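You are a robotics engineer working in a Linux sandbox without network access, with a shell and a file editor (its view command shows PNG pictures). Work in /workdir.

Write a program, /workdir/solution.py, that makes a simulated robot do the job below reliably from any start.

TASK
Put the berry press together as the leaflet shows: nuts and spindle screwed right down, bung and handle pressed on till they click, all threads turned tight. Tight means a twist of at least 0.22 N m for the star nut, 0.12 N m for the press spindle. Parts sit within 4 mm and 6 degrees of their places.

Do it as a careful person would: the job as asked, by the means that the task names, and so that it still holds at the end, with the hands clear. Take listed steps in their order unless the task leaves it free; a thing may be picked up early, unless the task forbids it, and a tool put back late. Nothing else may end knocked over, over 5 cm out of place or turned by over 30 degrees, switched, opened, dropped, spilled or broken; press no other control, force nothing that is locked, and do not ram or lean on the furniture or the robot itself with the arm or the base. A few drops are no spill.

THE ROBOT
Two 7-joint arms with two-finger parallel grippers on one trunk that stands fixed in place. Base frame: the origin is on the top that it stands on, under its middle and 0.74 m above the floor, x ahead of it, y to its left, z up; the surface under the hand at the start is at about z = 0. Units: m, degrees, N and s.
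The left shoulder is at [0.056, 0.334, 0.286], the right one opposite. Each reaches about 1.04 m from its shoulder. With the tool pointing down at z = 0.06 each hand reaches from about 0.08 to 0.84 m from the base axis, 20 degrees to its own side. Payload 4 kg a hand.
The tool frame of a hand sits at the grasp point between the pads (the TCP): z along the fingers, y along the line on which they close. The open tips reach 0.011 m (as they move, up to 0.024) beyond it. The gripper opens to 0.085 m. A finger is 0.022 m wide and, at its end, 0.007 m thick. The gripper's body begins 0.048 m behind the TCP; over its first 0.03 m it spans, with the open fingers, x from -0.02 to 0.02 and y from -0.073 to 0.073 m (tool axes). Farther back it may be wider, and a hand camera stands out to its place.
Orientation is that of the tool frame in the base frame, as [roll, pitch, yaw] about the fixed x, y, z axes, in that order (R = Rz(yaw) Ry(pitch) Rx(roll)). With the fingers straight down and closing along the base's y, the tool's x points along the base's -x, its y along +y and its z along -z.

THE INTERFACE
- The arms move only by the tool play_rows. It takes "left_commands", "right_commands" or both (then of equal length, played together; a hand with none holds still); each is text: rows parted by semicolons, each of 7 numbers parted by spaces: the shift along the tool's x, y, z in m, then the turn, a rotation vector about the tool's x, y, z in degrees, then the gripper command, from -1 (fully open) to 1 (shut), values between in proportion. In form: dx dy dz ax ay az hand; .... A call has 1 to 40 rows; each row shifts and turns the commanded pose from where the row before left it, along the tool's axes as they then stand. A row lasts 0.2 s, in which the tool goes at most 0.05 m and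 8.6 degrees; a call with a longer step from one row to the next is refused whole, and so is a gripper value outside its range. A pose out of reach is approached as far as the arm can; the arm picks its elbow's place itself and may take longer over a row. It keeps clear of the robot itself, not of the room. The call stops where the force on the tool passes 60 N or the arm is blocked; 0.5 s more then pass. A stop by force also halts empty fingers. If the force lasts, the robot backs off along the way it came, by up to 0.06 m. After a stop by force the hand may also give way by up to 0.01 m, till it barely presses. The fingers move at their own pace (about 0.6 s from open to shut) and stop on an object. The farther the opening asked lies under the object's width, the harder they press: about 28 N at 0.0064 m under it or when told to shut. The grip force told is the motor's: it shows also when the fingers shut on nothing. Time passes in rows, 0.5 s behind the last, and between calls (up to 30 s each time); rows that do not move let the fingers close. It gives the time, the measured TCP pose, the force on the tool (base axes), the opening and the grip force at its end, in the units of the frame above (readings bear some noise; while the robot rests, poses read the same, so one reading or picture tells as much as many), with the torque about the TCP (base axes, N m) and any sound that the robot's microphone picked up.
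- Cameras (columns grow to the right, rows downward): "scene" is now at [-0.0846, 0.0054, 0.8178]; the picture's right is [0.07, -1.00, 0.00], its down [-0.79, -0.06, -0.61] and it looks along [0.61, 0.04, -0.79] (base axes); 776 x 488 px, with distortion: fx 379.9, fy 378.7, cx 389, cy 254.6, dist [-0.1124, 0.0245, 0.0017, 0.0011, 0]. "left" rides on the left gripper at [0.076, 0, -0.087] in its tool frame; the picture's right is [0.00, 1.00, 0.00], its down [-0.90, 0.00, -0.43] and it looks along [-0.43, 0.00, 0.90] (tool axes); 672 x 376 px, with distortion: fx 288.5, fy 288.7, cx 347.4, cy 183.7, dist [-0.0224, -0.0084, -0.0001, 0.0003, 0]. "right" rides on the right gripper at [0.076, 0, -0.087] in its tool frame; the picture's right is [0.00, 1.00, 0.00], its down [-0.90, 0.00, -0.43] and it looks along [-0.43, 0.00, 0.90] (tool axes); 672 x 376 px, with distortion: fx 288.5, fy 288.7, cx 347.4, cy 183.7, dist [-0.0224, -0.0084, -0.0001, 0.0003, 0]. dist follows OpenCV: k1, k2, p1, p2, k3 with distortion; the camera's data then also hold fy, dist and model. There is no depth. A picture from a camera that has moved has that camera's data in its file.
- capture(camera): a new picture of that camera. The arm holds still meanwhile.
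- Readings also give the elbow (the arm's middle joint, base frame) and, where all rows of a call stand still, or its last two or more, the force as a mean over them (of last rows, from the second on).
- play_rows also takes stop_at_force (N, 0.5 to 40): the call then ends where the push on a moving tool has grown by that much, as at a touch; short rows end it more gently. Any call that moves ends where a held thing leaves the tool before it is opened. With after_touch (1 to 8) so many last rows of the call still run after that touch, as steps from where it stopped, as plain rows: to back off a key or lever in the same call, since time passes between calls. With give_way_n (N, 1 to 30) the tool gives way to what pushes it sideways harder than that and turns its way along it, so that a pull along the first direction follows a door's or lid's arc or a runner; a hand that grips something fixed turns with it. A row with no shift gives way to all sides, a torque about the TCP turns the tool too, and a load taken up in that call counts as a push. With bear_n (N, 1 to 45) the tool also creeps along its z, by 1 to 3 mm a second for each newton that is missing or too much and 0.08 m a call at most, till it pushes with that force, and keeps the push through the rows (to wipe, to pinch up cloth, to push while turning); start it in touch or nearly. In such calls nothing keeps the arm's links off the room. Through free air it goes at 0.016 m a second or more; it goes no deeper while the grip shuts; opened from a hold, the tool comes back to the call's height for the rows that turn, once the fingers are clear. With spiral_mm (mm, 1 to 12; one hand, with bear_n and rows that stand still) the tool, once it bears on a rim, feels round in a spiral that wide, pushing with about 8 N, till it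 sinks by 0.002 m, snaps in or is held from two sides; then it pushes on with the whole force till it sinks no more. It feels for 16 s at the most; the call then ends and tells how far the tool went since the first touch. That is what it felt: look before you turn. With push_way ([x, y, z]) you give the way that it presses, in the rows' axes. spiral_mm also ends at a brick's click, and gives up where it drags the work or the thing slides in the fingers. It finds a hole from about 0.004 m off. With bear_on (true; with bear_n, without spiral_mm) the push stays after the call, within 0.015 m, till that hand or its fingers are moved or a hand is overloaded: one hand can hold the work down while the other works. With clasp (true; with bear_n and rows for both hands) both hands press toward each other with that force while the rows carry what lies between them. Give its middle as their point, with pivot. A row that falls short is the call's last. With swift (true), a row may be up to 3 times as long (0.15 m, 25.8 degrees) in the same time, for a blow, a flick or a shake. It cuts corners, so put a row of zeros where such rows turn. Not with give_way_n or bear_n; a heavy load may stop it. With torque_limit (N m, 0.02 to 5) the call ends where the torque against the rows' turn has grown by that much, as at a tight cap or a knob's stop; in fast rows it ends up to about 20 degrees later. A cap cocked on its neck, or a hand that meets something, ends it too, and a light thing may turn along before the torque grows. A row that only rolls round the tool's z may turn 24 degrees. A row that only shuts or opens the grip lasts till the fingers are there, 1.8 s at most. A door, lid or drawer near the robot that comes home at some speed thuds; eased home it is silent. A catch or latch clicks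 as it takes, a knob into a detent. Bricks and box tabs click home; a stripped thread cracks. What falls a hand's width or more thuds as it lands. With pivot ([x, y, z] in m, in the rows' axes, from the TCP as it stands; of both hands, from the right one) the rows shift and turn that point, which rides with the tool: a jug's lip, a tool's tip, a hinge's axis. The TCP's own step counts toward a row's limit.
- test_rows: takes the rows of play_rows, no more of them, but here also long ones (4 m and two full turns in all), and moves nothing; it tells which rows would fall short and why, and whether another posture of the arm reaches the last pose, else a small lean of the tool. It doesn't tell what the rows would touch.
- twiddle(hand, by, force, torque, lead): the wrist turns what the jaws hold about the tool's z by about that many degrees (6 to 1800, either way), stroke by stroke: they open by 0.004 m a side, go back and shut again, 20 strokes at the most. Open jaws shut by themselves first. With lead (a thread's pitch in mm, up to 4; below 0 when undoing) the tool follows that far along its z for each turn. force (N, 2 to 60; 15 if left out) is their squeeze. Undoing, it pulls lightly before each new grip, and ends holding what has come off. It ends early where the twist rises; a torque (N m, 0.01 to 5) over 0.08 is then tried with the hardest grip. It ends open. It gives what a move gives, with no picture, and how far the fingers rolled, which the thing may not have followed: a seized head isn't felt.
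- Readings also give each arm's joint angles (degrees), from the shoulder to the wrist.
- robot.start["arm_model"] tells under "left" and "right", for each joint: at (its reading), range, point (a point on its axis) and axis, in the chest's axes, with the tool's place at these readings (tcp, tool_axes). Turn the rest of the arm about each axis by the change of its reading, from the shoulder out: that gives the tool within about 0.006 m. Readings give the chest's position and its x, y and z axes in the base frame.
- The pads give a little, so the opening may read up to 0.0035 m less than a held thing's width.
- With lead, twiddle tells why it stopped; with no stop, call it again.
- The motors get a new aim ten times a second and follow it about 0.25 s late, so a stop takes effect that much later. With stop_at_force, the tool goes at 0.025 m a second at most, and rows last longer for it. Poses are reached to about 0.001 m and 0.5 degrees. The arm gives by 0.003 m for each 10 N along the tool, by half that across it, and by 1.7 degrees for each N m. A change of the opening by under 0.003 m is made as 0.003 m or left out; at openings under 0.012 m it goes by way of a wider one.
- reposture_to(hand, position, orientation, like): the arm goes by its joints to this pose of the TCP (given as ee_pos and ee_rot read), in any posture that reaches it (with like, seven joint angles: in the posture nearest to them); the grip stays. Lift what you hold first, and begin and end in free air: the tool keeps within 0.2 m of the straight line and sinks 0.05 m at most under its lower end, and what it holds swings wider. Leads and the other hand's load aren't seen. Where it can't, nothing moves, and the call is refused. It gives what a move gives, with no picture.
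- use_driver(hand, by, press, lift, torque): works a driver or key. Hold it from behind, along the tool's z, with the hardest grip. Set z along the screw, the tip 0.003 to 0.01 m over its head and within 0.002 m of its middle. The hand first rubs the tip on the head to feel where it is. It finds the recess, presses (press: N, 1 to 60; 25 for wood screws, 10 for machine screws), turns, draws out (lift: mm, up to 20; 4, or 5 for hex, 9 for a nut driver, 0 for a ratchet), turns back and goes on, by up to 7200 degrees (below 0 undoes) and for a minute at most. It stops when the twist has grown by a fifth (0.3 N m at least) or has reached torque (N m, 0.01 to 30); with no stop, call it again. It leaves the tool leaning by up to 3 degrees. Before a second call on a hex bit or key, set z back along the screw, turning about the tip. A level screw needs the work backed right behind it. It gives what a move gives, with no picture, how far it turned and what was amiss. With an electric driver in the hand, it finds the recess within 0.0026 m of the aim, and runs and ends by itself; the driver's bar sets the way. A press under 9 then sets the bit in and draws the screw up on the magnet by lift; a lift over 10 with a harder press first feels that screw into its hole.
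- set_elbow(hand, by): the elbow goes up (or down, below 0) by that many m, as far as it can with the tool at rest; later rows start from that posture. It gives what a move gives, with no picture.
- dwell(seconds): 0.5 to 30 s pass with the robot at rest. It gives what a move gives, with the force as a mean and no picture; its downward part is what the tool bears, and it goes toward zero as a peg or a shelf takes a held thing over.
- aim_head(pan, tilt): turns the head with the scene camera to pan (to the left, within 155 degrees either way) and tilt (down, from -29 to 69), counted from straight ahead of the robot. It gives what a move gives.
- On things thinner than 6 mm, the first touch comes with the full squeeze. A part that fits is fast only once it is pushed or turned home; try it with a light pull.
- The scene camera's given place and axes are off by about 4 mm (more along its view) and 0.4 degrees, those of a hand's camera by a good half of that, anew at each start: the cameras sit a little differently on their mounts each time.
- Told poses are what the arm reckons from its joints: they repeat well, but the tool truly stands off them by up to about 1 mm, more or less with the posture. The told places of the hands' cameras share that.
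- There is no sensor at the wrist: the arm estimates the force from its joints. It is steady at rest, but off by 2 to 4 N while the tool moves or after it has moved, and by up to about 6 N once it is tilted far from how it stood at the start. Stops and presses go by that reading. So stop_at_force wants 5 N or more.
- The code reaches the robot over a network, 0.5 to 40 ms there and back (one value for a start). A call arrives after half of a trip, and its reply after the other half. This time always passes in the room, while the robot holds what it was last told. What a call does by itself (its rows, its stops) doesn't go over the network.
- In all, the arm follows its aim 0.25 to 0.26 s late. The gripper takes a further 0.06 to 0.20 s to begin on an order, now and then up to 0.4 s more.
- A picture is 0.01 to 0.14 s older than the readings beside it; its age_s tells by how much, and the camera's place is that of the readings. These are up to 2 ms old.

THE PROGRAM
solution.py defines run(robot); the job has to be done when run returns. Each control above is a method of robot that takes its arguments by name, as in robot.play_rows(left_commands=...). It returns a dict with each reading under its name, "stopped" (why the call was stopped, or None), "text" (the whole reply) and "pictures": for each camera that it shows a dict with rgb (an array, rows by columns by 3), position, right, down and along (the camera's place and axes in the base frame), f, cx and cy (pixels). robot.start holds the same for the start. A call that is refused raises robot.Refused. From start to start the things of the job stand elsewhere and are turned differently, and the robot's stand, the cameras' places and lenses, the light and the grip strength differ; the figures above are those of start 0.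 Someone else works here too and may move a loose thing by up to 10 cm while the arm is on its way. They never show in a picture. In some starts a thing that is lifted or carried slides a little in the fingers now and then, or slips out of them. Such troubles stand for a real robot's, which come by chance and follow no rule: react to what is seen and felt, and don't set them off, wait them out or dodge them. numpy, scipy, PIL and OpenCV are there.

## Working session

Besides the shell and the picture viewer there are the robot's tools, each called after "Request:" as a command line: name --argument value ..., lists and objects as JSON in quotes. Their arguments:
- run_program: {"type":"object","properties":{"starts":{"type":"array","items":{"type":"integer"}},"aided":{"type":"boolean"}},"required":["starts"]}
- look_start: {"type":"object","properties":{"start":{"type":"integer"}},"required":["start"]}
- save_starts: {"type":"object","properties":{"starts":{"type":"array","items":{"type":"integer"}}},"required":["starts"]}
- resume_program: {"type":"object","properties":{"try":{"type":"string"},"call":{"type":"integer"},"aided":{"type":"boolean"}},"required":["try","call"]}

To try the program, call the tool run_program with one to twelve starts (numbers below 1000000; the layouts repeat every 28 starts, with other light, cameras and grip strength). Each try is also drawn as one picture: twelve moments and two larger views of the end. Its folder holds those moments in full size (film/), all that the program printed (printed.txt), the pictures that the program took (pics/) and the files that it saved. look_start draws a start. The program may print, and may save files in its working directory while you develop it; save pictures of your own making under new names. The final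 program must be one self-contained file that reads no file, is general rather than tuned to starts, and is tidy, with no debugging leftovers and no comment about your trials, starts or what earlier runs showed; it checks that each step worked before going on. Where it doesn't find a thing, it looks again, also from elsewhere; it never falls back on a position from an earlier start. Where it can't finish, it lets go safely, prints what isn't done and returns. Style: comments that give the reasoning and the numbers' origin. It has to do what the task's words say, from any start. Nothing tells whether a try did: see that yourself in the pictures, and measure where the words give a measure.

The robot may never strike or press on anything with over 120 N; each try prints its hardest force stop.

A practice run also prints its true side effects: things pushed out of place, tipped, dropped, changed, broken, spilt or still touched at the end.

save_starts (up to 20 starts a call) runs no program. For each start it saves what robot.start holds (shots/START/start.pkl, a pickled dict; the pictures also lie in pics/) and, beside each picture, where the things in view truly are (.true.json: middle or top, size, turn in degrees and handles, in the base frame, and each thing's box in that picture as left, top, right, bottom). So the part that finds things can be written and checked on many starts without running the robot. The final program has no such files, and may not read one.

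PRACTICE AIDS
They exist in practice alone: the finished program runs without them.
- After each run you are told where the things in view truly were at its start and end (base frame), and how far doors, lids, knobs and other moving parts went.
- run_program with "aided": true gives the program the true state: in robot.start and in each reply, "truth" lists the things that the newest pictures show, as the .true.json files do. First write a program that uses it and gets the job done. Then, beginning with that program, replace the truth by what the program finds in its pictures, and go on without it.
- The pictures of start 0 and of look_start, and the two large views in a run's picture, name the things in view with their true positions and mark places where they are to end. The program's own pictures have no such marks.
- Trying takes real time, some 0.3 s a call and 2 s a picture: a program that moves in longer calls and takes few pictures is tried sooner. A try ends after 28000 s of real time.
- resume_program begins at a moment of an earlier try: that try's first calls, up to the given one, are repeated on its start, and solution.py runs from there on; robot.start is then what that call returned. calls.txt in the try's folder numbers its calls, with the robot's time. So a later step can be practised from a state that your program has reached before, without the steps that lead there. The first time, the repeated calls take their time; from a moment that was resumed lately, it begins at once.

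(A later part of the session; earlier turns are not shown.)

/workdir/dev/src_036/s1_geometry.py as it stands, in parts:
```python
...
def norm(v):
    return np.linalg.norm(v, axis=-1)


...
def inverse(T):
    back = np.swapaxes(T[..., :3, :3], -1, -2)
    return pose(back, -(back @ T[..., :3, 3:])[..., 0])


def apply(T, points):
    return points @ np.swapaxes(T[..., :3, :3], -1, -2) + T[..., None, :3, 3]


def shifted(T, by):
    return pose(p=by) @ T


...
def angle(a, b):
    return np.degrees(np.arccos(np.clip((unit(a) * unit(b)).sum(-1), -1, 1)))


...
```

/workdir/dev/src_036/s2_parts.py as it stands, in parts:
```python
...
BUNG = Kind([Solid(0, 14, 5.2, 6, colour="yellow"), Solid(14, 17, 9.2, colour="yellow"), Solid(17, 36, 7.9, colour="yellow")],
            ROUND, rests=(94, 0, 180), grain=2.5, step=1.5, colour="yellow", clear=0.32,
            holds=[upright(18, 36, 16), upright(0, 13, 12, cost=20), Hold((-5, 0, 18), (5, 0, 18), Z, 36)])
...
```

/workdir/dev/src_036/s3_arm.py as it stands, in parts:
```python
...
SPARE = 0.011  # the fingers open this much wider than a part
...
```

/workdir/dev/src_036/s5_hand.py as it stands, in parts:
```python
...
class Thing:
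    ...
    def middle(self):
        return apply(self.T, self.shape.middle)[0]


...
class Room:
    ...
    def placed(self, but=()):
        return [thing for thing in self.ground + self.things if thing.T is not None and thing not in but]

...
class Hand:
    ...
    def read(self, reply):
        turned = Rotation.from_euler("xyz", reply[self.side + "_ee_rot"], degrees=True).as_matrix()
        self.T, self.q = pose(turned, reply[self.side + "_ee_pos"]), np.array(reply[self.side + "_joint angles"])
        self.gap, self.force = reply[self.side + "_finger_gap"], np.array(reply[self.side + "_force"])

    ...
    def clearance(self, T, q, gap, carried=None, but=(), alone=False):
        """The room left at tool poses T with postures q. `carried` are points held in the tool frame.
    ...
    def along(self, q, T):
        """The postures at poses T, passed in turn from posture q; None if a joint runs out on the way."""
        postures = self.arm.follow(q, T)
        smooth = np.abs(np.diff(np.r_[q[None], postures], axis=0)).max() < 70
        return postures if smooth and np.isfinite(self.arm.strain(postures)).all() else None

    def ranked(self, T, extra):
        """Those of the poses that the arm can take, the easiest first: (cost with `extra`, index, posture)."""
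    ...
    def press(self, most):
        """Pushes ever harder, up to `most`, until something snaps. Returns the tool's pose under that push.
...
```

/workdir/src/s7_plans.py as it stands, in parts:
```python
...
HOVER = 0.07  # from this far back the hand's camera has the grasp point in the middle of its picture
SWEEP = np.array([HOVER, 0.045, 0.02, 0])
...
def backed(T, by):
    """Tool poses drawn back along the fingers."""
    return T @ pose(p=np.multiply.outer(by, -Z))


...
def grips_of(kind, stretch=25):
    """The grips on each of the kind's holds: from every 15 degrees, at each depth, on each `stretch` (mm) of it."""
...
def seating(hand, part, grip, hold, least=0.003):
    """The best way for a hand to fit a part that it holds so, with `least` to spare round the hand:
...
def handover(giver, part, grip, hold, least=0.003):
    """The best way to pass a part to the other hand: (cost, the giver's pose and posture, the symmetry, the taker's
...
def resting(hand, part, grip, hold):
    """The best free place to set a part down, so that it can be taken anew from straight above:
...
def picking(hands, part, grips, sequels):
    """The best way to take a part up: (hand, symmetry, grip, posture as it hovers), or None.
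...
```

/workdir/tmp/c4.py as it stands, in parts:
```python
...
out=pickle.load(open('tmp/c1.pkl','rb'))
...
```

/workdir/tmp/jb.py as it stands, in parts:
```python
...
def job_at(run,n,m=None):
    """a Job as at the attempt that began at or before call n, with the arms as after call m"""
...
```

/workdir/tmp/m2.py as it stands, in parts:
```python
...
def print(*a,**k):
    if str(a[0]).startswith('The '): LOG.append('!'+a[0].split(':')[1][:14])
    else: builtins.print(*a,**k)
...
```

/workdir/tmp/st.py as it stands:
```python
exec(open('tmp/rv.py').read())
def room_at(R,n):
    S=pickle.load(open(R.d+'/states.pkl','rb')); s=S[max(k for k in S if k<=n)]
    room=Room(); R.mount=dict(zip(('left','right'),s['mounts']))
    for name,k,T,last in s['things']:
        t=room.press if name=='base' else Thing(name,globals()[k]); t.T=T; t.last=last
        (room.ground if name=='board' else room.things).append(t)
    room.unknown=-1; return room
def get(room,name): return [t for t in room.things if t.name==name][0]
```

```bash
cd /workdir; sed -n '/ATTEMPT bung/,/DONE bung/p' runs/036_start199/log.txt | cut -c1-190 | head -70; cat src/s2_parts.py | grep -n -A14 "^BUNG"; tail -3 tmp/p3.out
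```

```text
[   117 # 61 c  67] ATTEMPT bung
[   117 # 61 c  72]   pick bung ('left', 36, array([-16.1,  -0. ,  18. ]), array([1., 0., 0.]), 'lean', 4)
[   160 # 67 c  73]   search bung r0.01 n1 -> 1.44 mid [560.3 366.   17.1] tilt 94 err [ 0.3 -0.  -0.9]
[   160 # 67 c  73]   confirm bung 1.48 d [-0.1  0.1  0. ] r [-0.1 -0.   0.2] mid [560.4 366.1  17.5] tilt 94 err [ 0.4  0.1 -0.5]
[   165 # 70 c  73]   closed left 36.3 of 36
[   169 # 73 c  73]   held bung 1.19  vs grip d [-0.8  0.5 -0.6] r [ 0.4  0.  -0.5] mid [559.8 366.3  77.4] tilt 94 err [-0.2 -0.7 -1.6]
[   169 # 73 c  73]   put_down
[   174 # 77 c  74]   held bung 1.15  vs grip d [-0.9  0.6 -0.6] r [ 0.7  0.  -0.9] mid [347.4  93.1  78.2] tilt 94 err [-0.6  0.1 -1.8]
[   182 # 78 c  74]     play_rows {'stop_at_force': 7} ['stopped in row 37 (left hand): the force on the '] p [350.7  94.4  24.7] F [1.  0.8 1.5] gap 36.3
[   186 # 80 c  77]   pick bung ('left', 36, array([  1. , -16.6,  18. ]), array([-0.,  1.,  0.]), 'lean', 4)
[   192 # 84 c  78]   search bung r0.01 n1 -> 1.31 mid [350.9  91.9   8.1] tilt 94 err [-0.1 -0.1 -1.9]
[   192 # 84 c  78]   confirm bung 0.72 d [ 0.3 -3.  -0.1] r [-0.1  0.2  0.6] mid [348.   90.5   8. ] tilt 94 err [-3.  -1.5 -2. ]
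[   198 # 87 c  78]   closed left 36.9 of 36
[   202 # 90 c  78]   held bung 0.94  vs grip d [-0.3  0.7 -0.3] r [ 0.2 -0.  -0.1] mid [347.   90.   67.4] tilt 94 err [-1.   0.  -1.6]
[   202 # 90 c  78]   put_down
[   204 # 93 c  78]   held bung 1.32  vs grip d [-0.4  0.8 -0.3] r [ 0.4 -0.  -0.3] mid [348.   68.3  78.4] tilt 94 err [-1.   0.3 -1.6]
[   212 # 94 c  78]     play_rows {'stop_at_force': 7} ['stopped in row 37 (left hand): the force on the '] p [348.8  67.3  24.5] F [-0.3  0.9  3. ] gap 36.3
[   215 # 96 c  81]   pick bung ('left', 16, array([-17.9,   0. ,  30. ]), array([1., 0., 0.]), 'lean', 4)
[   226 #100 c  82]   search bung r0.01 n1 -> 1.45 mid [347.1  67.6   8.2] tilt 94 err [ 0.1 -0.4 -0.8]
[   226 #100 c  82]   confirm bung 1.47 d [-0.7 -0.8 -0. ] r [-0.1  0.2 -1. ] mid [347.1  67.6   8.1] tilt 94 err [ 0.1 -0.4 -0.9]
[   231 #103 c  82]   closed left 16.4 of 16
[   235 #106 c  82]   held bung 1.17  vs grip d [0.3 0.6 0.2] r [0.  0.3 0.7] mid [345.7  67.9  67.3] tilt 94 err [-0.3 -0.1 -2.7]
[   235 #106 c  82]   put_down
[   238 #109 c  82]   held bung 1.20  vs grip d [0.3 0.7 0.2] r [0.  0.3 0.8] mid [347.4  69.   78.2] tilt 94 err [ 0.4 -0.  -1.8]
[   246 #110 c  82]     play_rows {'stop_at_force': 7} ['stopped in row 37 (left hand): the force on the '] p [358.7  74.2  24.8] F [0.7 1.7 1.4] gap 16.4
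[   249 #112 c  86]   pick bung ('right', 36, array([  1. , -16.6,  18. ]), array([0., 1., 0.]), 'lean', 4)
[   266 #121 c  86]   search bung r0.01 n1 -> 1.55 mid [345.3  69.    8.1] tilt 94 err [-1.7  0.  -1.9]
[   266 #121 c  86]   confirm bung 1.52 d [-2.4  0.5 -0. ] r [ 0.1 -0.1 -2.8] mid [345.3  68.9   8.1] tilt 94 err [-1.7 -0.1 -1.9]
[   272 #124 c  86]   closed right 36.0 of 36
[   276 #127 c  86]   held bung 1.48  vs grip d [-0.  -0.2 -0. ] r [ 0.1 -0.  -0. ] mid [344.7  68.1  67.6] tilt 94 err [-1.3 -0.9 -2.4]
[   276 #127 c  86]   put_down
[   278 #130 c  87]   held bung 1.48  vs grip d [-0.  -0.2 -0. ] r [ 0.1 -0.  -0.1] mid [348.1  68.4  77.7] tilt 94 err [-0.9 -0.6 -2.3]
[   286 #131 c  87]     play_rows {'stop_at_force': 7} ['stopped in row 37 (right hand): the force on the'] p [348.   67.7  24.5] F [-1.1  0.4  2.2] gap 36.0
[   290 #133 c  87] TROUBLE in attempt : no grip on it suits its seat
[   290 #133 c  87] ATTEMPT bung
[   290 #133 c  90]   pick bung ('right', 16, array([-19.7,   0. ,  24.7]), array([1. , 0. , 0.3]), 'lean', 11)
[   300 #137 c  91]   search bung r0.01 n1 -> 1.64 mid [348.4  64.7   8.1] tilt 94 err [-1.6 -0.3 -1.9]
[   300 #137 c  91]   confirm bung 1.64 d [ 0.7 -3.7 -0.1] r [-0.1  0.1  1.3] mid [348.4  64.7   8.1] tilt 94 err [-1.6 -0.3 -1.9]
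[   306 #140 c  91]   closed right 16.7 of 16
[   310 #143 c  91]   held bung 1.19  vs grip d [-0.1  0.2 -0.1] r [0.  1.  0.2] mid [348.1  65.2  67.4] tilt 95 err [-0.9  0.2 -1.6]
[   310 #143 c  91]   put_down
[   312 #146 c  91]   held bung 1.23  vs grip d [-0.1  0.2 -0.1] r [0.1 1.7 0.2] mid [347.6  68.2  78. ] tilt 95 err [-0.4  0.2 -2. ]
[   323 #149 c  95]   pick bung ('right', 16, array([-19.7,   0. ,  24.7]), array([1. , 0. , 0.3]), 'lean', 11)
[   330 #153 c  95]   search bung r0.01 n1 -> 1.60 mid [350.   65.8   8.1] tilt 94 err [-1.  -0.2 -1.9]
[   330 #153 c  95]   confirm bung 1.59 d [ 2.1 -2.6  0.1] r [-0.2  0.2  1.3] mid [349.9  65.9   8.2] tilt 94 err [-1.1 -0.1 -1.8]
[   335 #156 c  95]   closed right 16.4 of 16
[   339 #159 c  95]   held bung 1.03  vs grip d [0.1 0.7 0. ] r [0.2 0.4 0.7] mid [348.5  66.6  67.6] tilt 95 err [-0.5  0.6 -2.4]
[   339 #159 c  96]   put_down
[   341 #162 c  96]   held bung 1.09  vs grip d [ 0.   0.8 -0. ] r [0.3 0.6 0.9] mid [347.5  68.6  78.4] tilt 94 err [-0.5  0.6 -2.6]
[   352 #165 c  99]   pick bung ('right', 16, array([20.4,  0. , 30. ]), array([-1.,  0., -0.]), 'lean', 4)
[   367 #169 c 100]   search bung r0.01 n1 -> 1.45 mid [347.9  68.4   8.2] tilt 94 err [-1.1  0.4 -0.8]
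[   367 #169 c 100]   confirm bung 1.44 d [ 0.1 -0.1  0. ] r [-0.1  0.2 -1.2] mid [347.9  68.3   8.2] tilt 94 err [-1.1  0.3 -0.8]
[   372 #172 c 100]   closed right 16.4 of 16
[   376 #175 c 100]   held bung 1.18  vs grip d [-0.4 -0.1 -0.3] r [ 0.  -0.3  0.1] mid [346.6  67.9  68.1] tilt 95 err [-1.4 -0.1 -1.9]
[   376 #175 c 100]   put_down
[   378 #178 c 100]   held bung 1.22  vs grip d [-0.5 -0.1 -0.4] r [-0.  -1.4  0.1] mid [347.6  68.6  78.1] tilt 95 err [-1.4 -0.4 -0.9]
[   386 #179 c 100]     play_rows {'stop_at_force': 7} ['stopped in row 37 (right hand): the force on the'] p [359.2  74.8  26.8] F [-0.2  0.4  0.8] gap 16.4
[   390 #181 c 104]   pick bung ('right', 36, array([  1. , -16.6,  18. ]), array([-0.,  1.,  0.]), 'lean', 4)
[   400 #185 c 104]   search bung r0.01 n1 -> 1.36 mid [347.9  68.7   8.1] tilt 94 err [-1.1 -0.3 -0.9]
[   400 #185 c 104]   confirm bung 1.35 d [0.3 0.2 0. ] r [-0.   0.1 -0.6] mid [348.   68.7   8.2] tilt 94 err [-1.  -0.3 -0.8]
[   406 #188 c 104]   closed right 36.3 of 36
[   410 #191 c 104]   held bung 1.27  vs grip d [-0.4  0.4 -0.3] r [ 0.2 -0.  -0.2] mid [347.3  68.2  68.6] tilt 94 err [-1.7  0.2 -1.4]
[   410 #191 c 104]   put_down
[   412 #194 c 104]   held bung 1.33  vs grip d [-0.5  0.4 -0.4] r [ 0.3 -0.  -0.4] mid [347.9  68.6  78.1] tilt 94 err [-1.1 -0.4 -0.9]
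[   420 #195 c 104]     play_rows {'stop_at_force': 7} ['stopped in row 37 (right hand): the force on the'] p [348.5  67.3  24.7] F [-0.2 -1.4  1.6] gap 36.3
[   423 #197 c 104] TROUBLE in attempt : no grip on it suits its seat
[   423 #197 c 104] ATTEMPT bung
[   423 #197 c 108]   pick bung ('right', 36, array([ 1. , 16.6, 18. ]), array([ 0., -1.,  0.]), 'lean', 4)
[   430 #201 c 109]   search bung r0.01 n1 -> 1.38 mid [346.5  67.3   8.1] tilt 94 err [-1.5 -0.7 -0.9]
[   430 #201 c 109]   confirm bung 1.34 d [-1.3 -1.2  0. ] r [ 0. -0. -0.] mid [346.5  67.3   8.2] tilt 94 err [-1.5 -0.7 -0.8]
82:BUNG = Kind([Solid(0, 14, 5.2, 6, colour="yellow"), Solid(14, 17, 9.2, colour="yellow"), Solid(17, 36, 7.9, colour="yellow")],
83-            ROUND, rests=(94, 0, 180), grain=2.5, step=1.5, colour="yellow", clear=0.32,
84-            holds=[upright(18, 36, 16), upright(0, 13, 12, cost=20), Hold((-5, 0, 18), (5, 0, 18), Z, 36)])
85-PLATE = Kind([Solid(0, 6, 58.3, colour="grey"), Solid(6, 10, 42, 39.6, colour="grey"), Solid(10, 30, 11, colour="grey")],
86-             ROUND, rests=(0, 153), grain=5, step=3, colour="grey", clear=0.7,
87-             holds=[upright(11, 30, 22), Hold((44, 0, 3), (58, 0, 3), Z, 6)])
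88-BASKET = Kind([Solid(0, 85, 50.8, bore=43.2, colour="wood"), Solid(10, 22, 52, bore=50), Solid(63, 75, 52, bore=50)],
89-              ROUND, reversible=True, rests=(0, 90), grain=4, step=3, colour="wood", clear=0.43,
90-              holds=[upright(56, 85, 10.4, y=47)])
91-RAM = Kind([Solid(0, 10, 41.5, colour="wood"), Solid(10, 91, 12, colour="wood")], ROUND, rests=(0, 110), grain=4, step=3,
92-           colour="wood", clear=0.65, holds=[upright(30, 91, 24)])
93-SLEEVE = Kind([Solid(0, 132, 9.5, bore=5.4)], ROUND, reversible=True, rests=(90, 0), clear=0.55, holds=[upright(50, 132, 19)])
94-YOKE = Kind([Solid(0, 15.5, outline=box(-102, 102, -15, 15), colour="red"), Solid(16, 22, 13, bore=6.1),
95-             *(Solid(0, 15.6, 5.5, at=(side * ROD / MM, 0, 0), sides=False) for side in (1, -1))],  # the holes' rims
96-            HALF_TURN, rests=(0, 90, 180), grain=5, step=3, colour="red", clear=0.68,
left 36 [-0.26 -0.97  0.  ] [-0.81 20.27 18.  ] 0 False 0.1
left 36 [0.26 0.97 0.  ] [  0.81 -20.27  18.  ] 0 False 0.1
0.036000000000000004
```

```bash
cd /workdir; cat src/s2_parts.py
```

```text
# ---------------------------------------------------------------------------------------------------
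# The things. Each is drawn as it sits in the finished press, with its origin in the middle of its
# underside. The sizes are measured from close pictures.

ACROSS = np.c_[Y, Z, X]  # axes of a solid that is drawn in the y-z plane and runs along x
ROUND = turn(Z, np.arange(0, 360, 10))
HALF_TURN = turn(Z, (0, 180))


class Kind:
    """What is known of a sort of thing beforehand.

    spins: the turns about its z that leave it unchanged; reversible: it may also be turned end over end.
    rests: the tilts about its x at which it can lie. grain: the spacing, in mm, of the places tried in a search.
    clear: the support (see there) that it gets in good pictures; mirroring and rounded edges lower it.
    holds: where it can be pinched (see Hold). feels: its solids as the fingers feel them, if unlike its looks.
    """

    def __init__(self, solids, spins=EYE[None], reversible=False, rests=(0,), grain=3, step=2, colour=None,
                 clear=0.5, holds=(), feels=None, dark=False):
        self.shape, self.spins, self.rests, self.grain = Shape(solids, step, dark), spins, rests, grain * MM
        self.colour, self.clear, self.holds = colour, clear, holds
        if feels:
            self.shape.points = Shape(feels, step).points
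        self.symmetries = pose(spins)
        if reversible:
            self.symmetries = np.r_[self.symmetries, self.symmetries @ pose(turn(X, 180), Z * self.shape.high[2])]
        painted = np.concatenate([s.surface(self.shape.size / 25) for s in solids if s.colour == colour])
        self.painted = painted[np.linspace(0, len(painted) - 1, 41).astype(int)].clip(min=(-1, -1, 0))

    def lying(self, R):
        """The poses with rotations R that have the middle over the origin and the lowest point at z = 0."""
        shift = -(R @ self.shape.middle)
        shift[..., 2] = -(R[..., 2, :] @ self.shape.points.clip(min=(-1, -1, 0)).T).min(-1)
        return pose(R, shift)

    def attitudes(self):
        """Every rest at every heading, so close that the ends move by two grains; those that look alike once."""
        headings = turn(Z, np.linspace(0, 360, 4 * math.ceil(np.pi * self.shape.size / self.grain / 8), endpoint=False))
        kept = np.zeros((0, 3, 3))
        for R in (headings @ turn(X, self.rests)[:, None]).reshape(-1, 3, 3):
            if len(self.spins) == len(ROUND):
                alike = angle((R @ self.symmetries[:, :3, 2:3])[:, None, :, 0], kept[:, :, 2]) < 1
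            else:
                alike = np.einsum("sij,kij->sk", R @ self.symmetries[:, :3, :3], kept) > 2.9997
            if not alike.any():
                kept = np.r_[kept, R[None]]
        return self.lying(kept)


# A line from a to b (mm) that the pads can pinch, the way they close, the width there, and a cost if it is shaky.
Hold = collections.namedtuple("Hold", "a b way width cost", defaults=[0])


def upright(z0, z1, width, y=0, cost=0):
    """A hold along the z axis, or beside it."""
    return Hold((0, y, z0), (0, y, z1), Y, width, cost)


ROD = 0.085  # the rods stand this far to either side of the tub's middle
OUTLET = np.array([0, -0.077, 0])
TABLE = Kind([Solid(-500, 0, outline=box(-2000, 2000, -2000, 2000))], step=500)
# A board is drawn on into the table, so that a thing sunk in it is plainly inside.
BOARD = Kind([Solid(-20, 9, outline=box(-150, 150, -145, 145), rims=(1,), sides=False, colour="green")], HALF_TURN,
             grain=12, step=10, colour="green")
BASE = Kind([Solid(0, 17, outline=[(107, 71), (-107, 71), (-107, -50), (-30, -94), (30, -94), (107, -50)], colour="red"),
             Solid(18, 42, 65.2, bore=61.4), Solid(18, 22, 62, rims=(), sides=False),
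             Solid(18, 41.6, 13, bore=5.9, at=OUTLET / MM),
             Solid(88, 110, 5, at=(0, 0, 26), axes=turn(X, 90), rims=(1,)),  # the spout
             *(Solid(18, 177, 4.8, at=(side * ROD / MM, 0, 0)) for side in (1, -1))], grain=8, step=4, colour="red")
LEAFLET = Kind([Solid(-210, 210, outline=[(-93, 5), (-89, 3), (61, 263), (57, 265)], axes=ACROSS, colour="grey"),
                Solid(0, 4, outline=box(-210, 210, -96, 96), rims=(1,), colour="grey"),
                Solid(-130, 130, outline=[(-85, 5), (60, 5), (46, 225), (44, 225)], axes=ACROSS, rims=(), sides=False)],
               grain=14, step=12, colour="grey")
TALL_HOLDER = Kind([Solid(0, 30, 15, bore=6.5, colour="wood")], ROUND, colour="wood", clear=0.6)
LOW_HOLDER = Kind([Solid(0, 13, 13, bore=6.5, colour="wood")], ROUND, colour="wood", clear=0.6)
PEG = Kind([Solid(0, 32, 5)], ROUND)  # a sleeve stands on one

BUNG = Kind([Solid(0, 14, 5.2, 6, colour="yellow"), Solid(14, 17, 9.2, colour="yellow"), Solid(17, 36, 7.9, colour="yellow")],
            ROUND, rests=(94, 0, 180), grain=2.5, step=1.5, colour="yellow", clear=0.32,
            holds=[upright(18, 36, 16), upright(0, 13, 12, cost=20), Hold((-5, 0, 18), (5, 0, 18), Z, 36)])
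PLATE = Kind([Solid(0, 6, 58.3, colour="grey"), Solid(6, 10, 42, 39.6, colour="grey"), Solid(10, 30, 11, colour="grey")],
             ROUND, rests=(0, 153), grain=5, step=3, colour="grey", clear=0.7,
             holds=[upright(11, 30, 22), Hold((44, 0, 3), (58, 0, 3), Z, 6)])
BASKET = Kind([Solid(0, 85, 50.8, bore=43.2, colour="wood"), Solid(10, 22, 52, bore=50), Solid(63, 75, 52, bore=50)],
              ROUND, reversible=True, rests=(0, 90), grain=4, step=3, colour="wood", clear=0.43,
              holds=[upright(56, 85, 10.4, y=47)])
RAM = Kind([Solid(0, 10, 41.5, colour="wood"), Solid(10, 91, 12, colour="wood")], ROUND, rests=(0, 110), grain=4, step=3,
           colour="wood", clear=0.65, holds=[upright(30, 91, 24)])
SLEEVE = Kind([Solid(0, 132, 9.5, bore=5.4)], ROUND, reversible=True, rests=(90, 0), clear=0.55, holds=[upright(50, 132, 19)])
YOKE = Kind([Solid(0, 15.5, outline=box(-102, 102, -15, 15), colour="red"), Solid(16, 22, 13, bore=6.1),
             *(Solid(0, 15.6, 5.5, at=(side * ROD / MM, 0, 0), sides=False) for side in (1, -1))],  # the holes' rims
            HALF_TURN, rests=(0, 90, 180), grain=5, step=3, colour="red", clear=0.68,
            holds=[Hold((-45, 0, 8), (45, 0, 8), Y, 30), Hold((20, 0, 8), (60, 0, 8), Z, 16)])
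# The jaws stop at 32 mm on a nut's six lobes and at 37 mm between them, as they would on a plain hexagon.
STAR = ring(36)[:, :2] * (17.25 - 1.25 * np.cos(np.radians(60 * np.arange(36))))[:, None]
NUT = Kind([Solid(0, 8, 10, bore=4.3, colour="grey"), Solid(8, 22, outline=STAR, bore=4.1, colour="grey")],
           turn(Z, np.arange(0, 360, 60)), rests=(0, 52, 90, 180), step=1.5, colour="grey", clear=0.47, dark=True,
           feels=[Solid(0, 8, 10), Solid(8, 22, outline=18.4 * ring(6)[:, :2])],
           holds=[upright(8, 22, 32), Hold((-8, 0, 11), (8, 0, 11), Z, 22), Hold((0, 0, 8), (0, 0, 22), X, 37, 25)])
SPINDLE = Kind([Solid(0, 60, 5.5, colour="grey"), Solid(60, 76, 14.4, colour="grey"), Solid(76, 92, 4.6, colour="grey")],
               ROUND, rests=(82, 0), step=1.5, colour="grey", clear=0.32, holds=[upright(60, 76, 29), upright(8, 58, 12)])
HANDLE = Kind([Solid(0, 14, 11.7, bore=5.2, rims=(0,), colour="grey"), Solid(14, 24, 11.7, rims=(1,), colour="grey"),
               *(Solid(a, b, r, at=(0, 0, 14), axes=ACROSS, rims=rims, colour="grey")
                 for a, b, r, rims in ((-38, 38, 4.8, ()), (-52, -38, 7.7, (0, 1)), (38, 52, 7.7, (0, 1))))],
              HALF_TURN, rests=(0, 180, 90, 45, 135), grain=4, step=1.5, colour="grey", clear=0.43, dark=True,
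              holds=[*(Hold((0, 0, 8), (0, 0, 24), way, 24) for way in turn(Z, (0, -25, 25)) @ Y),
                     Hold((0, 0, 0), (0, 0, 8), X, 24),
                     *(Hold((38, 0, 14), (52, 0, 14), way, 16) for way in turn(X, range(0, 180, 10)) @ Y)])
```

```bash
cd /workdir; export OMP_NUM_THREADS=1 OPENBLAS_NUM_THREADS=1; sed -n '/ATTEMPT bung/,/DONE bung/p' runs/036_start199/log.txt | grep -E "pick|pass|handover|DONE|TROUBLE" | cut -c1-150 | tail -12; echo; sed -n '/ATTEMPT bung/,/DONE bung/p' runs/036_start259/log.txt | grep -E "pick|pass|handover|DONE|TROUBLE" | cut -c1-150 | tail -12
echo; for d in runs/02[6-9]_* runs/03*; do n=$(sed -n '/ATTEMPT bung/,/DONE bung/p' $d/log.txt 2>/dev/null| grep -E "pick bung" | sed -E "s/.*pick bung \('([a-z])[a-z]*', ([0-9]+).*/\1\2/" | tr '\n' ' '); s=${d##*start}; echo "$d L$((s%28)) $n"; done | awk 'NF>3'
```

```text
[   249 #112 c  86]   pick bung ('right', 36, array([  1. , -16.6,  18. ]), array([0., 1., 0.]), 'lean', 4)
[   290 #133 c  87] TROUBLE in attempt : no grip on it suits its seat
[   290 #133 c  90]   pick bung ('right', 16, array([-19.7,   0. ,  24.7]), array([1. , 0. , 0.3]), 'lean', 11)
[   323 #149 c  95]   pick bung ('right', 16, array([-19.7,   0. ,  24.7]), array([1. , 0. , 0.3]), 'lean', 11)
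[   352 #165 c  99]   pick bung ('right', 16, array([20.4,  0. , 30. ]), array([-1.,  0., -0.]), 'lean', 4)
[   390 #181 c 104]   pick bung ('right', 36, array([  1. , -16.6,  18. ]), array([-0.,  1.,  0.]), 'lean', 4)
[   423 #197 c 104] TROUBLE in attempt : no grip on it suits its seat
[   423 #197 c 108]   pick bung ('right', 36, array([ 1. , 16.6, 18. ]), array([ 0., -1.,  0.]), 'lean', 4)
[   453 #213 c 113]   pick bung ('right', 36, array([ -4.5, -20.1,  18. ]), array([0.5, 0.9, 0. ]), 'lean', 30)
[   485 #229 c 117]   pick bung ('left', 12, array([-21.6,   0. ,   4.5]), array([ 1. ,  0. , -0.3]), 'lean', 21)
[   511 #243 c 118]   pass_over
[   578 #285 c 120] DONE bung

[   424 #187 c 112]   pick bung ('right', 36, array([-16.1,  -0. ,  18. ]), array([1., 0., 0.]), 'lean', 4)
[   456 #203 c 113] TROUBLE in attempt : no grip on it suits its seat
[   456 #203 c 119]   pick bung ('right', 12, array([-15.,   0.,  -0.]), array([1., 0., 0.]), 'lean', 4)
[   476 #211 c 120] TROUBLE in close_on : the fingers have closed to 0 mm, not 12
[   494 #223 c 125]   pick bung ('right', 36, array([10.7, 11.7, 18. ]), array([-0.7, -0.7,  0. ]), 'lean', 6)
[   527 #239 c 129]   pick bung ('right', 16, array([-21.6,   0. ,  25.5]), array([1. , 0. , 0.3]), 'lean', 15)
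[   560 #256 c 134]   pick bung ('right', 36, array([16.1,  0. , 18. ]), array([-1.,  0.,  0.]), 'lean', 4)
[   594 #272 c 138]   pick bung ('left', 16, array([-19.7,   0. ,  24.7]), array([1. , 0. , 0.3]), 'lean', 11)
[   638 #294 c 139] TROUBLE in attempt : no grip on it suits its seat
[   638 #294 c 144]   pick bung ('left', 12, array([-17.4,   0. ,   4.7]), array([ 1. ,  0. , -0.3]), 'lean', 19)
[   657 #304 c 145]   pass_over
[   718 #347 c 147] DONE bung

runs/026_start12 L12 l16 l16 
runs/026_start26 L26 l16 l12 
runs/026_start3 L3 l36 l12 
runs/026_start7 L7 l36 l36 
runs/027_start4 L4 l12 l36 l12 
runs/027_start7 L7 l36 l12 
runs/028_start10 L10 l12 r16 r12 
runs/028_start11 L11 l12 r16 r16 
runs/028_start13 L13 l16 l12 r16 
runs/028_start14 L14 l36 r12 l12 
runs/029_start16 L16 l36 l12 
runs/029_start18 L18 l12 l12 l36 l12 r12 l16 
runs/029_start22 L22 l36 l12 
runs/033_start23 L23 l12 l36 r12 
runs/033_start25 L25 l16 l12 
runs/033_start27 L27 l16 l12 
runs/033_start44 L16 l36 l12 
runs/033_start46 L18 l12 l12 
runs/034_start62 L6 r36 r12 
runs/034_start97 L13 l16 l12 
runs/035_start142 L2 l36 l12 
runs/035_start160 L20 l12 l12 
runs/036_start199 L3 l36 l36 l16 r36 r16 r16 r16 r36 r36 r36 l12 
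runs/036_start259 L7 l36 l36 l16 l36 r16 r36 r12 r36 r16 r36 l16 l12 
```

```bash
cd /workdir; export OMP_NUM_THREADS=1 OPENBLAS_NUM_THREADS=1; cat > tmp/p4.py <<'E'
exec(open('tmp/jb.py').read())
import sys
job,R=job_at(sys.argv[1],int(sys.argv[2])); part=job.todo[0]
print(part.T.round(3), 'press',job.press.T[:3,3].round(3), [(t.name,t.middle().round(3)) for t in job.room.placed([part]) if norm(t.middle()-part.middle())<.15])
grips=[g for g in grips_of(BUNG) if g.width<.014]
print(len(grips))
symmetries = part.kind.symmetries
T = (part.T @ symmetries)[:, None] @ np.stack([g.T for g in grips])
leans, room = angle(T[..., :3, 2], -Z), job.room
gap=room.gap(apply(T, np.stack([g.tips for g in grips])), 0.01, room.placed([part])).min(-1)
usable = (leans < 92) & (gap > 0.0008)
print(usable.sum())
for s,k in np.argwhere(usable):
    g=grips[k]; out=[]
    for hand in job.hands:
        r=hand.ranked(backed(T[s,k][None],HOVER),np.zeros(1))
        if r:
            c,i,q=r[0]
            path = np.r_[backed(T[s,k], SWEEP), shifted(T[s,k], np.outer((0.03, 0.06), Z))]
            P=hand.along(q,path)
            out.append((hand.side,round(c),None if P is None else (round(hand.clearance(path,P,g.width+SPARE,None,[part],alone=True).min()*1e3,1),round(hand.clearance(path,P,g.width+SPARE,None,[part,*room.ground],alone=True).min()*1e3,1))))
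    print(s,k,round(leans[s,k]),round(gap[s,k]*1e3,1),(g.T[:3,3]*1e3).round(1),g.T[:3,2].round(2),round(g.cost),out)
E
python tmp/p4.py 036_start199 61 | head -70
```

```text
[[-0.98 -0.01 -0.2   0.56]
 [-0.2   0.07  0.98  0.35]
 [ 0.    1.   -0.07  0.02]
 [ 0.    0.    0.    1.  ]] press [ 0.5  -0.01 -0.  ] [('board', array([ 0.49,  0.32, -0.01])), ('yoke', array([0.5 , 0.29, 0.02])), ('star nut', array([0.59, 0.22, 0.02])), ('star nut', array([0.62, 0.34, 0.02])), ('handle', array([0.47, 0.43, 0.02])), ('holder', array([0.58, 0.37, 0.01]))]
68
28
8 0 50 2.7 [19.4  0.  11.5] [-0.71  0.   -0.71] 90 [('left', 49, (np.float64(-37.0), np.float64(-37.0)))]
8 1 35 2.3 [21.3  0.   8.2] [-0.87  0.   -0.5 ] 91 [('left', 52, (np.float64(0.2), np.float64(0.2)))]
8 22 42 2.7 [19.4  0.  -7.5] [-0.71  0.    0.71] 103 [('left', 105, (np.float64(2.4), np.float64(2.4))), ('right', 28, (np.float64(2.4), np.float64(2.4)))]
8 25 57 2.6 [ 16.3   0.  -10.3] [-0.5   0.    0.87] 91 [('left', 114, (np.float64(-1.9), np.float64(-1.9))), ('right', 36, (np.float64(-1.9), np.float64(-1.9)))]
9 0 49 5.7 [19.4  0.  11.5] [-0.71  0.   -0.71] 90 [('left', 52, (np.float64(-49.3), np.float64(-49.3)))]
9 1 34 2.7 [21.3  0.   8.2] [-0.87  0.   -0.5 ] 91 [('left', 54, (np.float64(-2.5), np.float64(-2.5)))]
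9 21 41 1.2 [ 14.5   0.  -12.5] [-0.71  0.    0.71] 92 [('left', 76, (np.float64(-0.0), np.float64(-0.0))), ('right', 28, (np.float64(-0.0), np.float64(-0.0)))]
9 22 41 5.8 [19.4  0.  -7.5] [-0.71  0.    0.71] 103 [('left', 76, (np.float64(-0.7), np.float64(-0.7))), ('right', 29, (np.float64(-0.7), np.float64(-0.7)))]
9 25 56 3.4 [ 16.3   0.  -10.3] [-0.5   0.    0.87] 91 [('left', 99, (np.float64(-1.8), np.float64(-1.8))), ('right', 33, (np.float64(-1.8), np.float64(-1.8)))]
10 0 50 2.7 [19.4  0.  11.5] [-0.71  0.   -0.71] 90 [('left', 54, (np.float64(-61.0), np.float64(-61.0)))]
10 1 35 2.7 [21.3  0.   8.2] [-0.87  0.   -0.5 ] 91 [('left', 56, (np.float64(-2.5), np.float64(-2.5)))]
10 22 42 2.7 [19.4  0.  -7.5] [-0.71  0.    0.71] 103 [('left', 82, (np.float64(-0.9), np.float64(-0.9)))]
10 25 57 2.6 [ 16.3   0.  -10.3] [-0.5   0.    0.87] 91 [('left', 118, (np.float64(-2.0), np.float64(-2.0))), ('right', 37, (np.float64(-2.0), np.float64(-2.0)))]
10 31 71 1.2 [ 12.1   0.  -12. ] [-0.26  0.    0.97] 82 [('right', 39, (np.float64(-13.2), np.float64(-10.3)))]
26 43 57 2.6 [-16.3   0.  -10.3] [0.5  0.   0.87] 91 [('left', 44, (np.float64(-16.9), np.float64(-9.2))), ('right', 56, (np.float64(-16.9), np.float64(-9.2)))]
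26 48 42 2.7 [-19.4   0.   -7.5] [0.71 0.   0.71] 103 [('left', 36, (np.float64(-6.6), np.float64(-6.6))), ('right', 62, (np.float64(-6.6), np.float64(-6.6)))]
26 66 35 2.3 [-21.3   0.    8.2] [ 0.87  0.   -0.5 ] 91 [('left', 32, (np.float64(0.2), np.float64(0.2)))]
26 67 50 2.7 [-19.4   0.   11.5] [ 0.71  0.   -0.71] 90 [('left', 46, (np.float64(-37.1), np.float64(-37.1)))]
27 43 56 3.4 [-16.3   0.  -10.3] [0.5  0.   0.87] 91 [('left', 53, (np.float64(-14.6), np.float64(-8.0))), ('right', 60, (np.float64(-14.6), np.float64(-8.0)))]
27 47 41 1.2 [-14.5   0.  -12.5] [0.71 0.   0.71] 92 [('left', 31, (np.float64(-8.8), np.float64(-8.8))), ('right', 66, (np.float64(-8.8), np.float64(-8.8)))]
27 48 41 5.8 [-19.4   0.   -7.5] [0.71 0.   0.71] 103 [('left', 31, (np.float64(-4.2), np.float64(-4.2))), ('right', 66, (np.float64(-4.2), np.float64(-4.2)))]
27 66 34 2.7 [-21.3   0.    8.2] [ 0.87  0.   -0.5 ] 91 [('left', 26, (np.float64(-2.5), np.float64(-2.5)))]
27 67 49 5.7 [-19.4   0.   11.5] [ 0.71  0.   -0.71] 90 [('left', 28, (np.float64(-49.3), np.float64(-49.3)))]
28 40 71 1.2 [-12.1   0.  -12. ] [0.26 0.   0.97] 82 [('right', 61, (np.float64(-39.4), np.float64(-9.1)))]
28 43 57 2.6 [-16.3   0.  -10.3] [0.5  0.   0.87] 91 [('left', 76, (np.float64(-16.9), np.float64(-8.4))), ('right', 69, (np.float64(-16.9), np.float64(-8.4)))]
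28 48 42 2.7 [-19.4   0.   -7.5] [0.71 0.   0.71] 103 [('left', 38, (np.float64(-6.0), np.float64(-6.0)))]
28 66 35 2.7 [-21.3   0.    8.2] [ 0.87  0.   -0.5 ] 91 [('left', 24, (np.float64(-2.5), np.float64(-2.5)))]
28 67 50 2.7 [-19.4   0.   11.5] [ 0.71  0.   -0.71] 90 [('left', 27, (np.float64(-61.0), np.float64(-61.0)))]
```

```bash
cd /workdir; export OMP_NUM_THREADS=1 OPENBLAS_NUM_THREADS=1; cat > tmp/p5.py <<'E'
exec(open('tmp/jb.py').read())
import sys
job,R=job_at(sys.argv[1],int(sys.argv[2])); part=job.todo[0]
for it in range(4):
    t=time.process_time()
    hand,sym,grip,q=picking(job.hands,part,grips_of(part.kind),((0,seating),(100,handover),(1000,resting)))
    hold=inverse(grip.T)
    s=seating(hand,part,grip,hold); h=s or handover(hand,part,grip,hold)
    print(it,hand.side,round(grip.width*1e3),(grip.T[:3,3]*1e3).round(1),grip.T[:3,2].round(2),'seat' if s else 'handover' if h else 'rest',round(time.process_time()-t,1),flush=True)
    if h: break
    part.T=resting(hand,part,grip,hold)[1]; print(part.middle().round(3), part.T[:3,2].round(2))
E
python tmp/p5.py 036_start199 61; grep -n "ATTEMPT bung" runs/036_start259/log.txt | head -3
```

```text
0 left 36 [-16.1  -0.   18. ] [1. 0. 0.] rest 9.7
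[0.35 0.09 0.01] [ 0.64 -0.76 -0.07]
1 right 12 [-18.   0.  -0.] [1. 0. 0.] handover 8.9
43:[   266 #111 c  84] ATTEMPT bung
55:[   314 #133 c  95] ATTEMPT bung
89:[   456 #203 c 113] ATTEMPT bung
```

```bash
cd /workdir; for d in runs/03[3-6]*; do echo -n "$(basename $d): "; grep -E "^The " $d/printed.txt | sed -E 's/^The ([a-z ]+):.*/\1/' | grep -v "press is" | sort | uniq -c | awk '{printf "%s%s ", $2, $1}'; echo; done; cat runs/03[3-6]*/printed.txt | grep -E "^The " | sed -E 's/[0-9]+/N/g' | sort | uniq -c | sort -rn | head -40
```

```text
033_start23: bung1 handle4 ram1 spindle1 
033_start25: bung1 spindle1 
033_start27: handle3 ram1 spindle1 star1 
033_start38: 
033_start44: 
033_start46: star1 
034_start46: spindle3 
034_start51: handle2 spindle1 
034_start62: handle2 spindle1 
034_start75: 
034_start88: spindle1 
034_start97: 
035_start107: spindle1 
035_start113: spindle2 star1 
035_start129: handle1 sleeve1 spindle1 yoke1 
035_start136: ram1 
035_start142: bung1 star1 
035_start160: bung1 ram2 
036_start168: spindle1 
036_start199: bung2 
036_start229: spindle1 
036_start259: bung4 spindle1 
036_start288: bung1 spindle1 
036_start317: spindle1 
     23 The press is put together.
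     15 The spindle: it doesn't lie as it was seen before.
      9 The handle: it has slid in the fingers.
      4 The ram: it has left the fingers.
      4 The bung: no grip on it suits its seat.
      3 The bung: it has slid in the fingers.
      2 The star nut: it doesn't lie as it was seen before.
      2 The spindle: it has slid in the fingers.
      2 The handle: it has left the fingers.
      2 The bung: it doesn't lie as it was seen before.
      1 The yoke: it has slid in the fingers.
      1 The star nut: the fingers have closed to N mm, not N.
      1 The star nut: it has slid in the fingers.
      1 The spindle: no hand can get at it.
      1 The sleeve: it has left the fingers.
      1 The ram: it doesn't lie as it was seen before.
      1 The handle: no hand can get at it.
      1 The bung: the fingers have closed to N mm, not N.
      1 The bung: it has left the fingers.
```

Request:
run_program --starts '[339,343,346,375,404,434]' --aided true

```text
start 339: the program ran to its end; ended at 1343 s after 455 calls; force stops 0; side effects: none; picture: runs/037_start339/film.png
truly, at the start (base frame, m): berry press base middle [0.517, -0.007, 0.089], turned 88.0 degrees; drain plate middle [0.593, -0.24, 0.024], turned 38.0 degrees; press basket middle [0.619, -0.397, 0.052], turned 92.0 degrees; wooden ram middle [0.44, -0.261, 0.055], turned 65.0 degrees; press yoke middle [0.497, 0.288, 0.02], turned 101.0 degrees; spacer sleeve middle [0.41, 0.194, 0.075], turned 99.0 degrees; spacer sleeve middle [0.399, 0.263, 0.075], turned 99.0 degrees; star nut middle [0.589, 0.222, 0.02], turned -32.0 degrees; star nut middle [0.619, 0.344, 0.02], turned -152.0 degrees; press spindle middle [0.366, 0.381, 0.021], turned 164.0 degrees;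 press handle middle [0.474, 0.435, 0.021], turned -171.0 degrees; outlet bung middle [0.56, 0.366, 0.018], turned 102.0 degrees; berry press leaflet middle [0.172, -0.037, 0.133], turned 90.0 degrees; press fittings board middle [0.492, 0.318, 0.02], turned 99.0 degrees; press parts board middle [0.485, -0.315, 0.005], turned 90.0 degrees
truly, at the end (base frame, m): berry press base middle [0.517, -0.007, 0.089], turned 88.0 degrees; drain plate middle [0.499, -0.006, 0.037], turned 52.0 degrees; press basket middle [0.499, -0.007, 0.071], turned 69.0 degrees; wooden ram middle [0.498, -0.006, 0.098], turned 83.0 degrees; press yoke middle [0.498, -0.006, 0.161], turned 88.0 degrees; spacer sleeve middle [0.495, -0.091, 0.084], turned 76.0 degrees; spacer sleeve middle [0.501, 0.078, 0.084], turned 99.0 degrees; star nut middle [0.502, 0.079, 0.177], turned -73.0 degrees; star nut middle [0.495, -0.091, 0.177], turned -178.0 degrees; press spindle middle [0.498, -0.006, 0.19], turned -163.0 degrees; press handle middle [0.498, -0.006, 0.234], turned 87.0 degrees; outlet bung middle [0.575, -0.009, 0.046], turned 163.0 degrees; citrus press lever middle [0.14, 0.652, 0.386], turned to 80.0 degrees (shut 80.0, open 0.0)
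truly, parts that move: citrus press lever turns from 80 (shut) to 0 (open) degrees: 80 at the start, 80 to 80 on the way, 80 at the end
The press is put together.

start 343: the program ran to its end; ended at 1600 s after 572 calls; force stops 0; side effects: none; picture: runs/037_start343/film.png
truly, at the start (base frame, m): berry press base middle [0.49, 0.108, 0.089], turned 49.0 degrees; drain plate middle [0.433, -0.137, 0.024], turned 45.0 degrees; press basket middle [0.325, -0.248, 0.052], turned -84.0 degrees; wooden ram middle [0.26, -0.1, 0.055], turned 41.0 degrees; press yoke middle [0.718, 0.274, 0.02], turned 48.0 degrees; spacer sleeve middle [0.59, 0.285, 0.075], turned 46.0 degrees; spacer sleeve middle [0.638, 0.336, 0.075], turned 46.0 degrees; star nut middle [0.755, 0.153, 0.02], turned -55.0 degrees; star nut middle [0.797, 0.231, 0.02], turned -20.0 degrees; press spindle middle [0.686, 0.359, 0.021], turned -179.0 degrees; press handle middle [0.889, 0.366, 0.02], turned -118.0 degrees; outlet bung middle [0.865, 0.225, 0.018], turned -127.0 degrees; berry press leaflet middle [0.326, 0.308, 0.133], turned 56.0 degrees; press parts board middle [0.332, -0.141, 0.005], turned 45.0 degrees; press fittings board middle [0.738, 0.296, 0.02], turned 46.0 degrees
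truly, at the end (base frame, m): berry press base middle [0.49, 0.108, 0.089], turned 49.0 degrees; drain plate middle [0.476, 0.12, 0.037], turned 63.0 degrees; press basket middle [0.476, 0.119, 0.071], turned -16.0 degrees; wooden ram middle [0.476, 0.119, 0.098], turned 79.0 degrees; press yoke middle [0.475, 0.12, 0.161], turned 49.0 degrees; spacer sleeve middle [0.532, 0.183, 0.084], turned 36.0 degrees; spacer sleeve middle [0.419, 0.056, 0.084], turned 4.0 degrees; star nut middle [0.532, 0.184, 0.177], turned 145.0 degrees; star nut middle [0.42, 0.056, 0.177], turned -35.0 degrees; press spindle middle [0.475, 0.12, 0.19], turned -95.0 degrees; press handle middle [0.475, 0.12, 0.234], turned 49.0 degrees; outlet bung middle [0.533, 0.069, 0.046], turned 55.0 degrees
truly, parts that move: citrus press lever turns from 80 (shut) to 0 (open) degrees: 80 at the start, 80 to 80 on the way, 80 at the end
The bung: it doesn't lie as it was seen before.
The spindle: it doesn't lie as it was seen before.
The press is put together.

start 346: the program ran to its end; ended at 1618 s after 607 calls; force stops 0; side effects: none; picture: runs/037_start346/film.png
truly, at the start (base frame, m): berry press base middle [0.555, 0.068, 0.089], turned -37.0 degrees; drain plate middle [0.376, -0.294, 0.024], turned -54.0 degrees; press basket middle [0.269, -0.19, 0.052], turned 18.0 degrees; wooden ram middle [0.309, -0.008, 0.055], turned 173.0 degrees; press yoke middle [0.756, 0.274, 0.02], turned 40.0 degrees; spacer sleeve middle [0.632, 0.303, 0.075], turned 38.0 degrees; spacer sleeve middle [0.687, 0.346, 0.075], turned 38.0 degrees; star nut middle [0.755, 0.146, 0.02], turned 38.0 degrees; star nut middle [0.795, 0.221, 0.02], turned 139.0 degrees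; press spindle middle [0.709, 0.413, 0.015], turned 114.0 degrees; press handle middle [0.873, 0.365, 0.021], turned 128.0 degrees; outlet bung middle [0.833, 0.269, 0.018], turned 159.0 degrees; press parts board middle [0.325, -0.141, 0.005], turned 43.0 degrees; berry press leaflet middle [0.253, 0.235, 0.133], turned 52.0 degrees
truly, at the end (base frame, m): berry press base middle [0.554, 0.068, 0.089], turned -37.0 degrees; drain plate middle [0.566, 0.083, 0.037], turned -27.0 degrees; press basket middle [0.566, 0.084, 0.071], turned 21.0 degrees; wooden ram middle [0.566, 0.083, 0.098], turned -151.0 degrees; press yoke middle [0.566, 0.083, 0.161], turned -38.0 degrees; spacer sleeve middle [0.633, 0.031, 0.084], turned 11.0 degrees; spacer sleeve middle [0.498, 0.135, 0.084], turned 25.0 degrees; star nut middle [0.498, 0.134, 0.177], turned -4.0 degrees; star nut middle [0.633, 0.031, 0.177], turned 179.0 degrees; press spindle middle [0.566, 0.083, 0.19], turned 68.0 degrees; press handle middle [0.566, 0.083, 0.234], turned 143.0 degrees; outlet bung middle [0.519, 0.022, 0.046], turned 117.0 degrees
truly, parts that move: citrus press lever turns from 80 (shut) to 0 (open) degrees: 80 at the start, 80 to 80 on the way, 80 at the end
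The star nut: it has slid in the fingers.
The star nut: it has slid in the fingers.
The star nut: it has slid in the fingers.
The spindle: it has slid in the fingers.
The press is put together.

start 375: the program ran to its end; ended at 1379 s after 476 calls; force stops 0; side effects: none; picture: runs/037_start375/film.png
truly, at the start (base frame, m): berry press base middle [0.526, 0.045, 0.089], turned 12.0 degrees; drain plate middle [0.605, -0.18, 0.024], turned 41.0 degrees; press basket middle [0.646, -0.329, 0.052], turned -3.0 degrees; wooden ram middle [0.411, -0.306, 0.055], turned 108.0 degrees; press yoke middle [0.535, 0.295, 0.02], turned 92.0 degrees; spacer sleeve middle [0.435, 0.215, 0.075], turned 90.0 degrees; spacer sleeve middle [0.435, 0.285, 0.075], turned 90.0 degrees; star nut middle [0.691, 0.27, 0.011], turned -143.0 degrees; star nut middle [0.608, 0.305, 0.02], turned 63.0 degrees; press spindle middle [0.401, 0.391, 0.019], turned -168.0 degrees; press handle middle [0.52, 0.468, 0.021], turned -125.0 degrees; outlet bung middle [0.589, 0.358, 0.018], turned 2.0 degrees; berry press leaflet middle [0.196, 0.048, 0.133], turned 83.0 degrees; press parts board middle [0.535, -0.263, 0.005], turned 96.0 degrees; press fittings board middle [0.535, 0.325, 0.02], turned 90.0 degrees; citrus press lever middle [0.19, 0.702, 0.386], turned to 80.0 degrees (shut 80.0, open 0.0)
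truly, at the end (base frame, m): berry press base middle [0.526, 0.045, 0.089], turned 12.0 degrees; drain plate middle [0.522, 0.064, 0.037], turned 71.0 degrees; press basket middle [0.523, 0.064, 0.071], turned 83.0 degrees; wooden ram middle [0.523, 0.064, 0.098], turned 140.0 degrees; press yoke middle [0.522, 0.063, 0.161], turned 12.0 degrees; spacer sleeve middle [0.439, 0.046, 0.084], turned 80.0 degrees; star nut middle [0.439, 0.046, 0.177], turned 172.0 degrees; star nut middle [0.606, 0.08, 0.177], turned -11.0 degrees; press spindle middle [0.522, 0.063, 0.19], turned 161.0 degrees; press handle middle [0.522, 0.063, 0.234], turned -168.0 degrees; outlet bung middle [0.538, -0.012, 0.046], turned 88.0 degrees
truly, parts that move: citrus press lever turns from 80 (shut) to 0 (open) degrees: 80 at the start, 80 to 80 on the way, 80 at the end
The spindle: it has slid in the fingers.
The spindle: it doesn't lie as it was seen before.
The press is put together.

start 404: the program ran to its end; ended at 1603 s after 574 calls; force stops 0; side effects: none; picture: runs/037_start404/film.png
truly, at the start (base frame, m): berry press base middle [0.521, 0.092, 0.089], turned 33.0 degrees; drain plate middle [0.43, -0.145, 0.024], turned 43.0 degrees; press basket middle [0.315, -0.242, 0.052], turned 43.0 degrees; wooden ram middle [0.339, -0.02, 0.055], turned -64.0 degrees; press yoke middle [0.749, 0.268, 0.02], turned 56.0 degrees; spacer sleeve middle [0.621, 0.261, 0.075], turned 54.0 degrees; spacer sleeve middle [0.662, 0.318, 0.075], turned 54.0 degrees; star nut middle [0.77, 0.179, 0.02], turned 19.0 degrees; star nut middle [0.805, 0.243, 0.02], turned -36.0 degrees; press spindle middle [0.701, 0.358, 0.021], turned -82.0 degrees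; press handle middle [0.835, 0.388, 0.021], turned 144.0 degrees; outlet bung middle [0.871, 0.267, 0.028], turned 54.0 degrees; press parts board middle [0.329, -0.147, 0.005], turned 43.0 degrees; berry press leaflet middle [0.257, 0.247, 0.133], turned 44.0 degrees
truly, at the end (base frame, m): berry press base middle [0.521, 0.092, 0.089], turned 33.0 degrees; drain plate middle [0.512, 0.107, 0.037], turned 49.0 degrees; press basket middle [0.511, 0.107, 0.071], turned 104.0 degrees; wooden ram middle [0.512, 0.107, 0.098], turned -15.0 degrees; press yoke middle [0.511, 0.106, 0.161], turned 34.0 degrees; spacer sleeve middle [0.581, 0.153, 0.084], turned 49.0 degrees; spacer sleeve middle [0.44, 0.061, 0.084], turned 19.0 degrees; star nut middle [0.44, 0.06, 0.177], turned 7.0 degrees; star nut middle [0.582, 0.154, 0.177], turned 8.0 degrees; press spindle middle [0.511, 0.106, 0.19], turned 120.0 degrees; press handle middle [0.511, 0.106, 0.234], turned 34.0 degrees; outlet bung middle [0.553, 0.043, 0.046], turned -13.0 degrees
truly, parts that move: citrus press lever turns from 80 (shut) to 0 (open) degrees: 80 at the start, 80 to 80 on the way, 80 at the end
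The ram: the fingers have closed to 0 mm, not 24.
The spindle: it has slid in the fingers.
The press is put together.

start 434: the simulator could not run this start; take another
```

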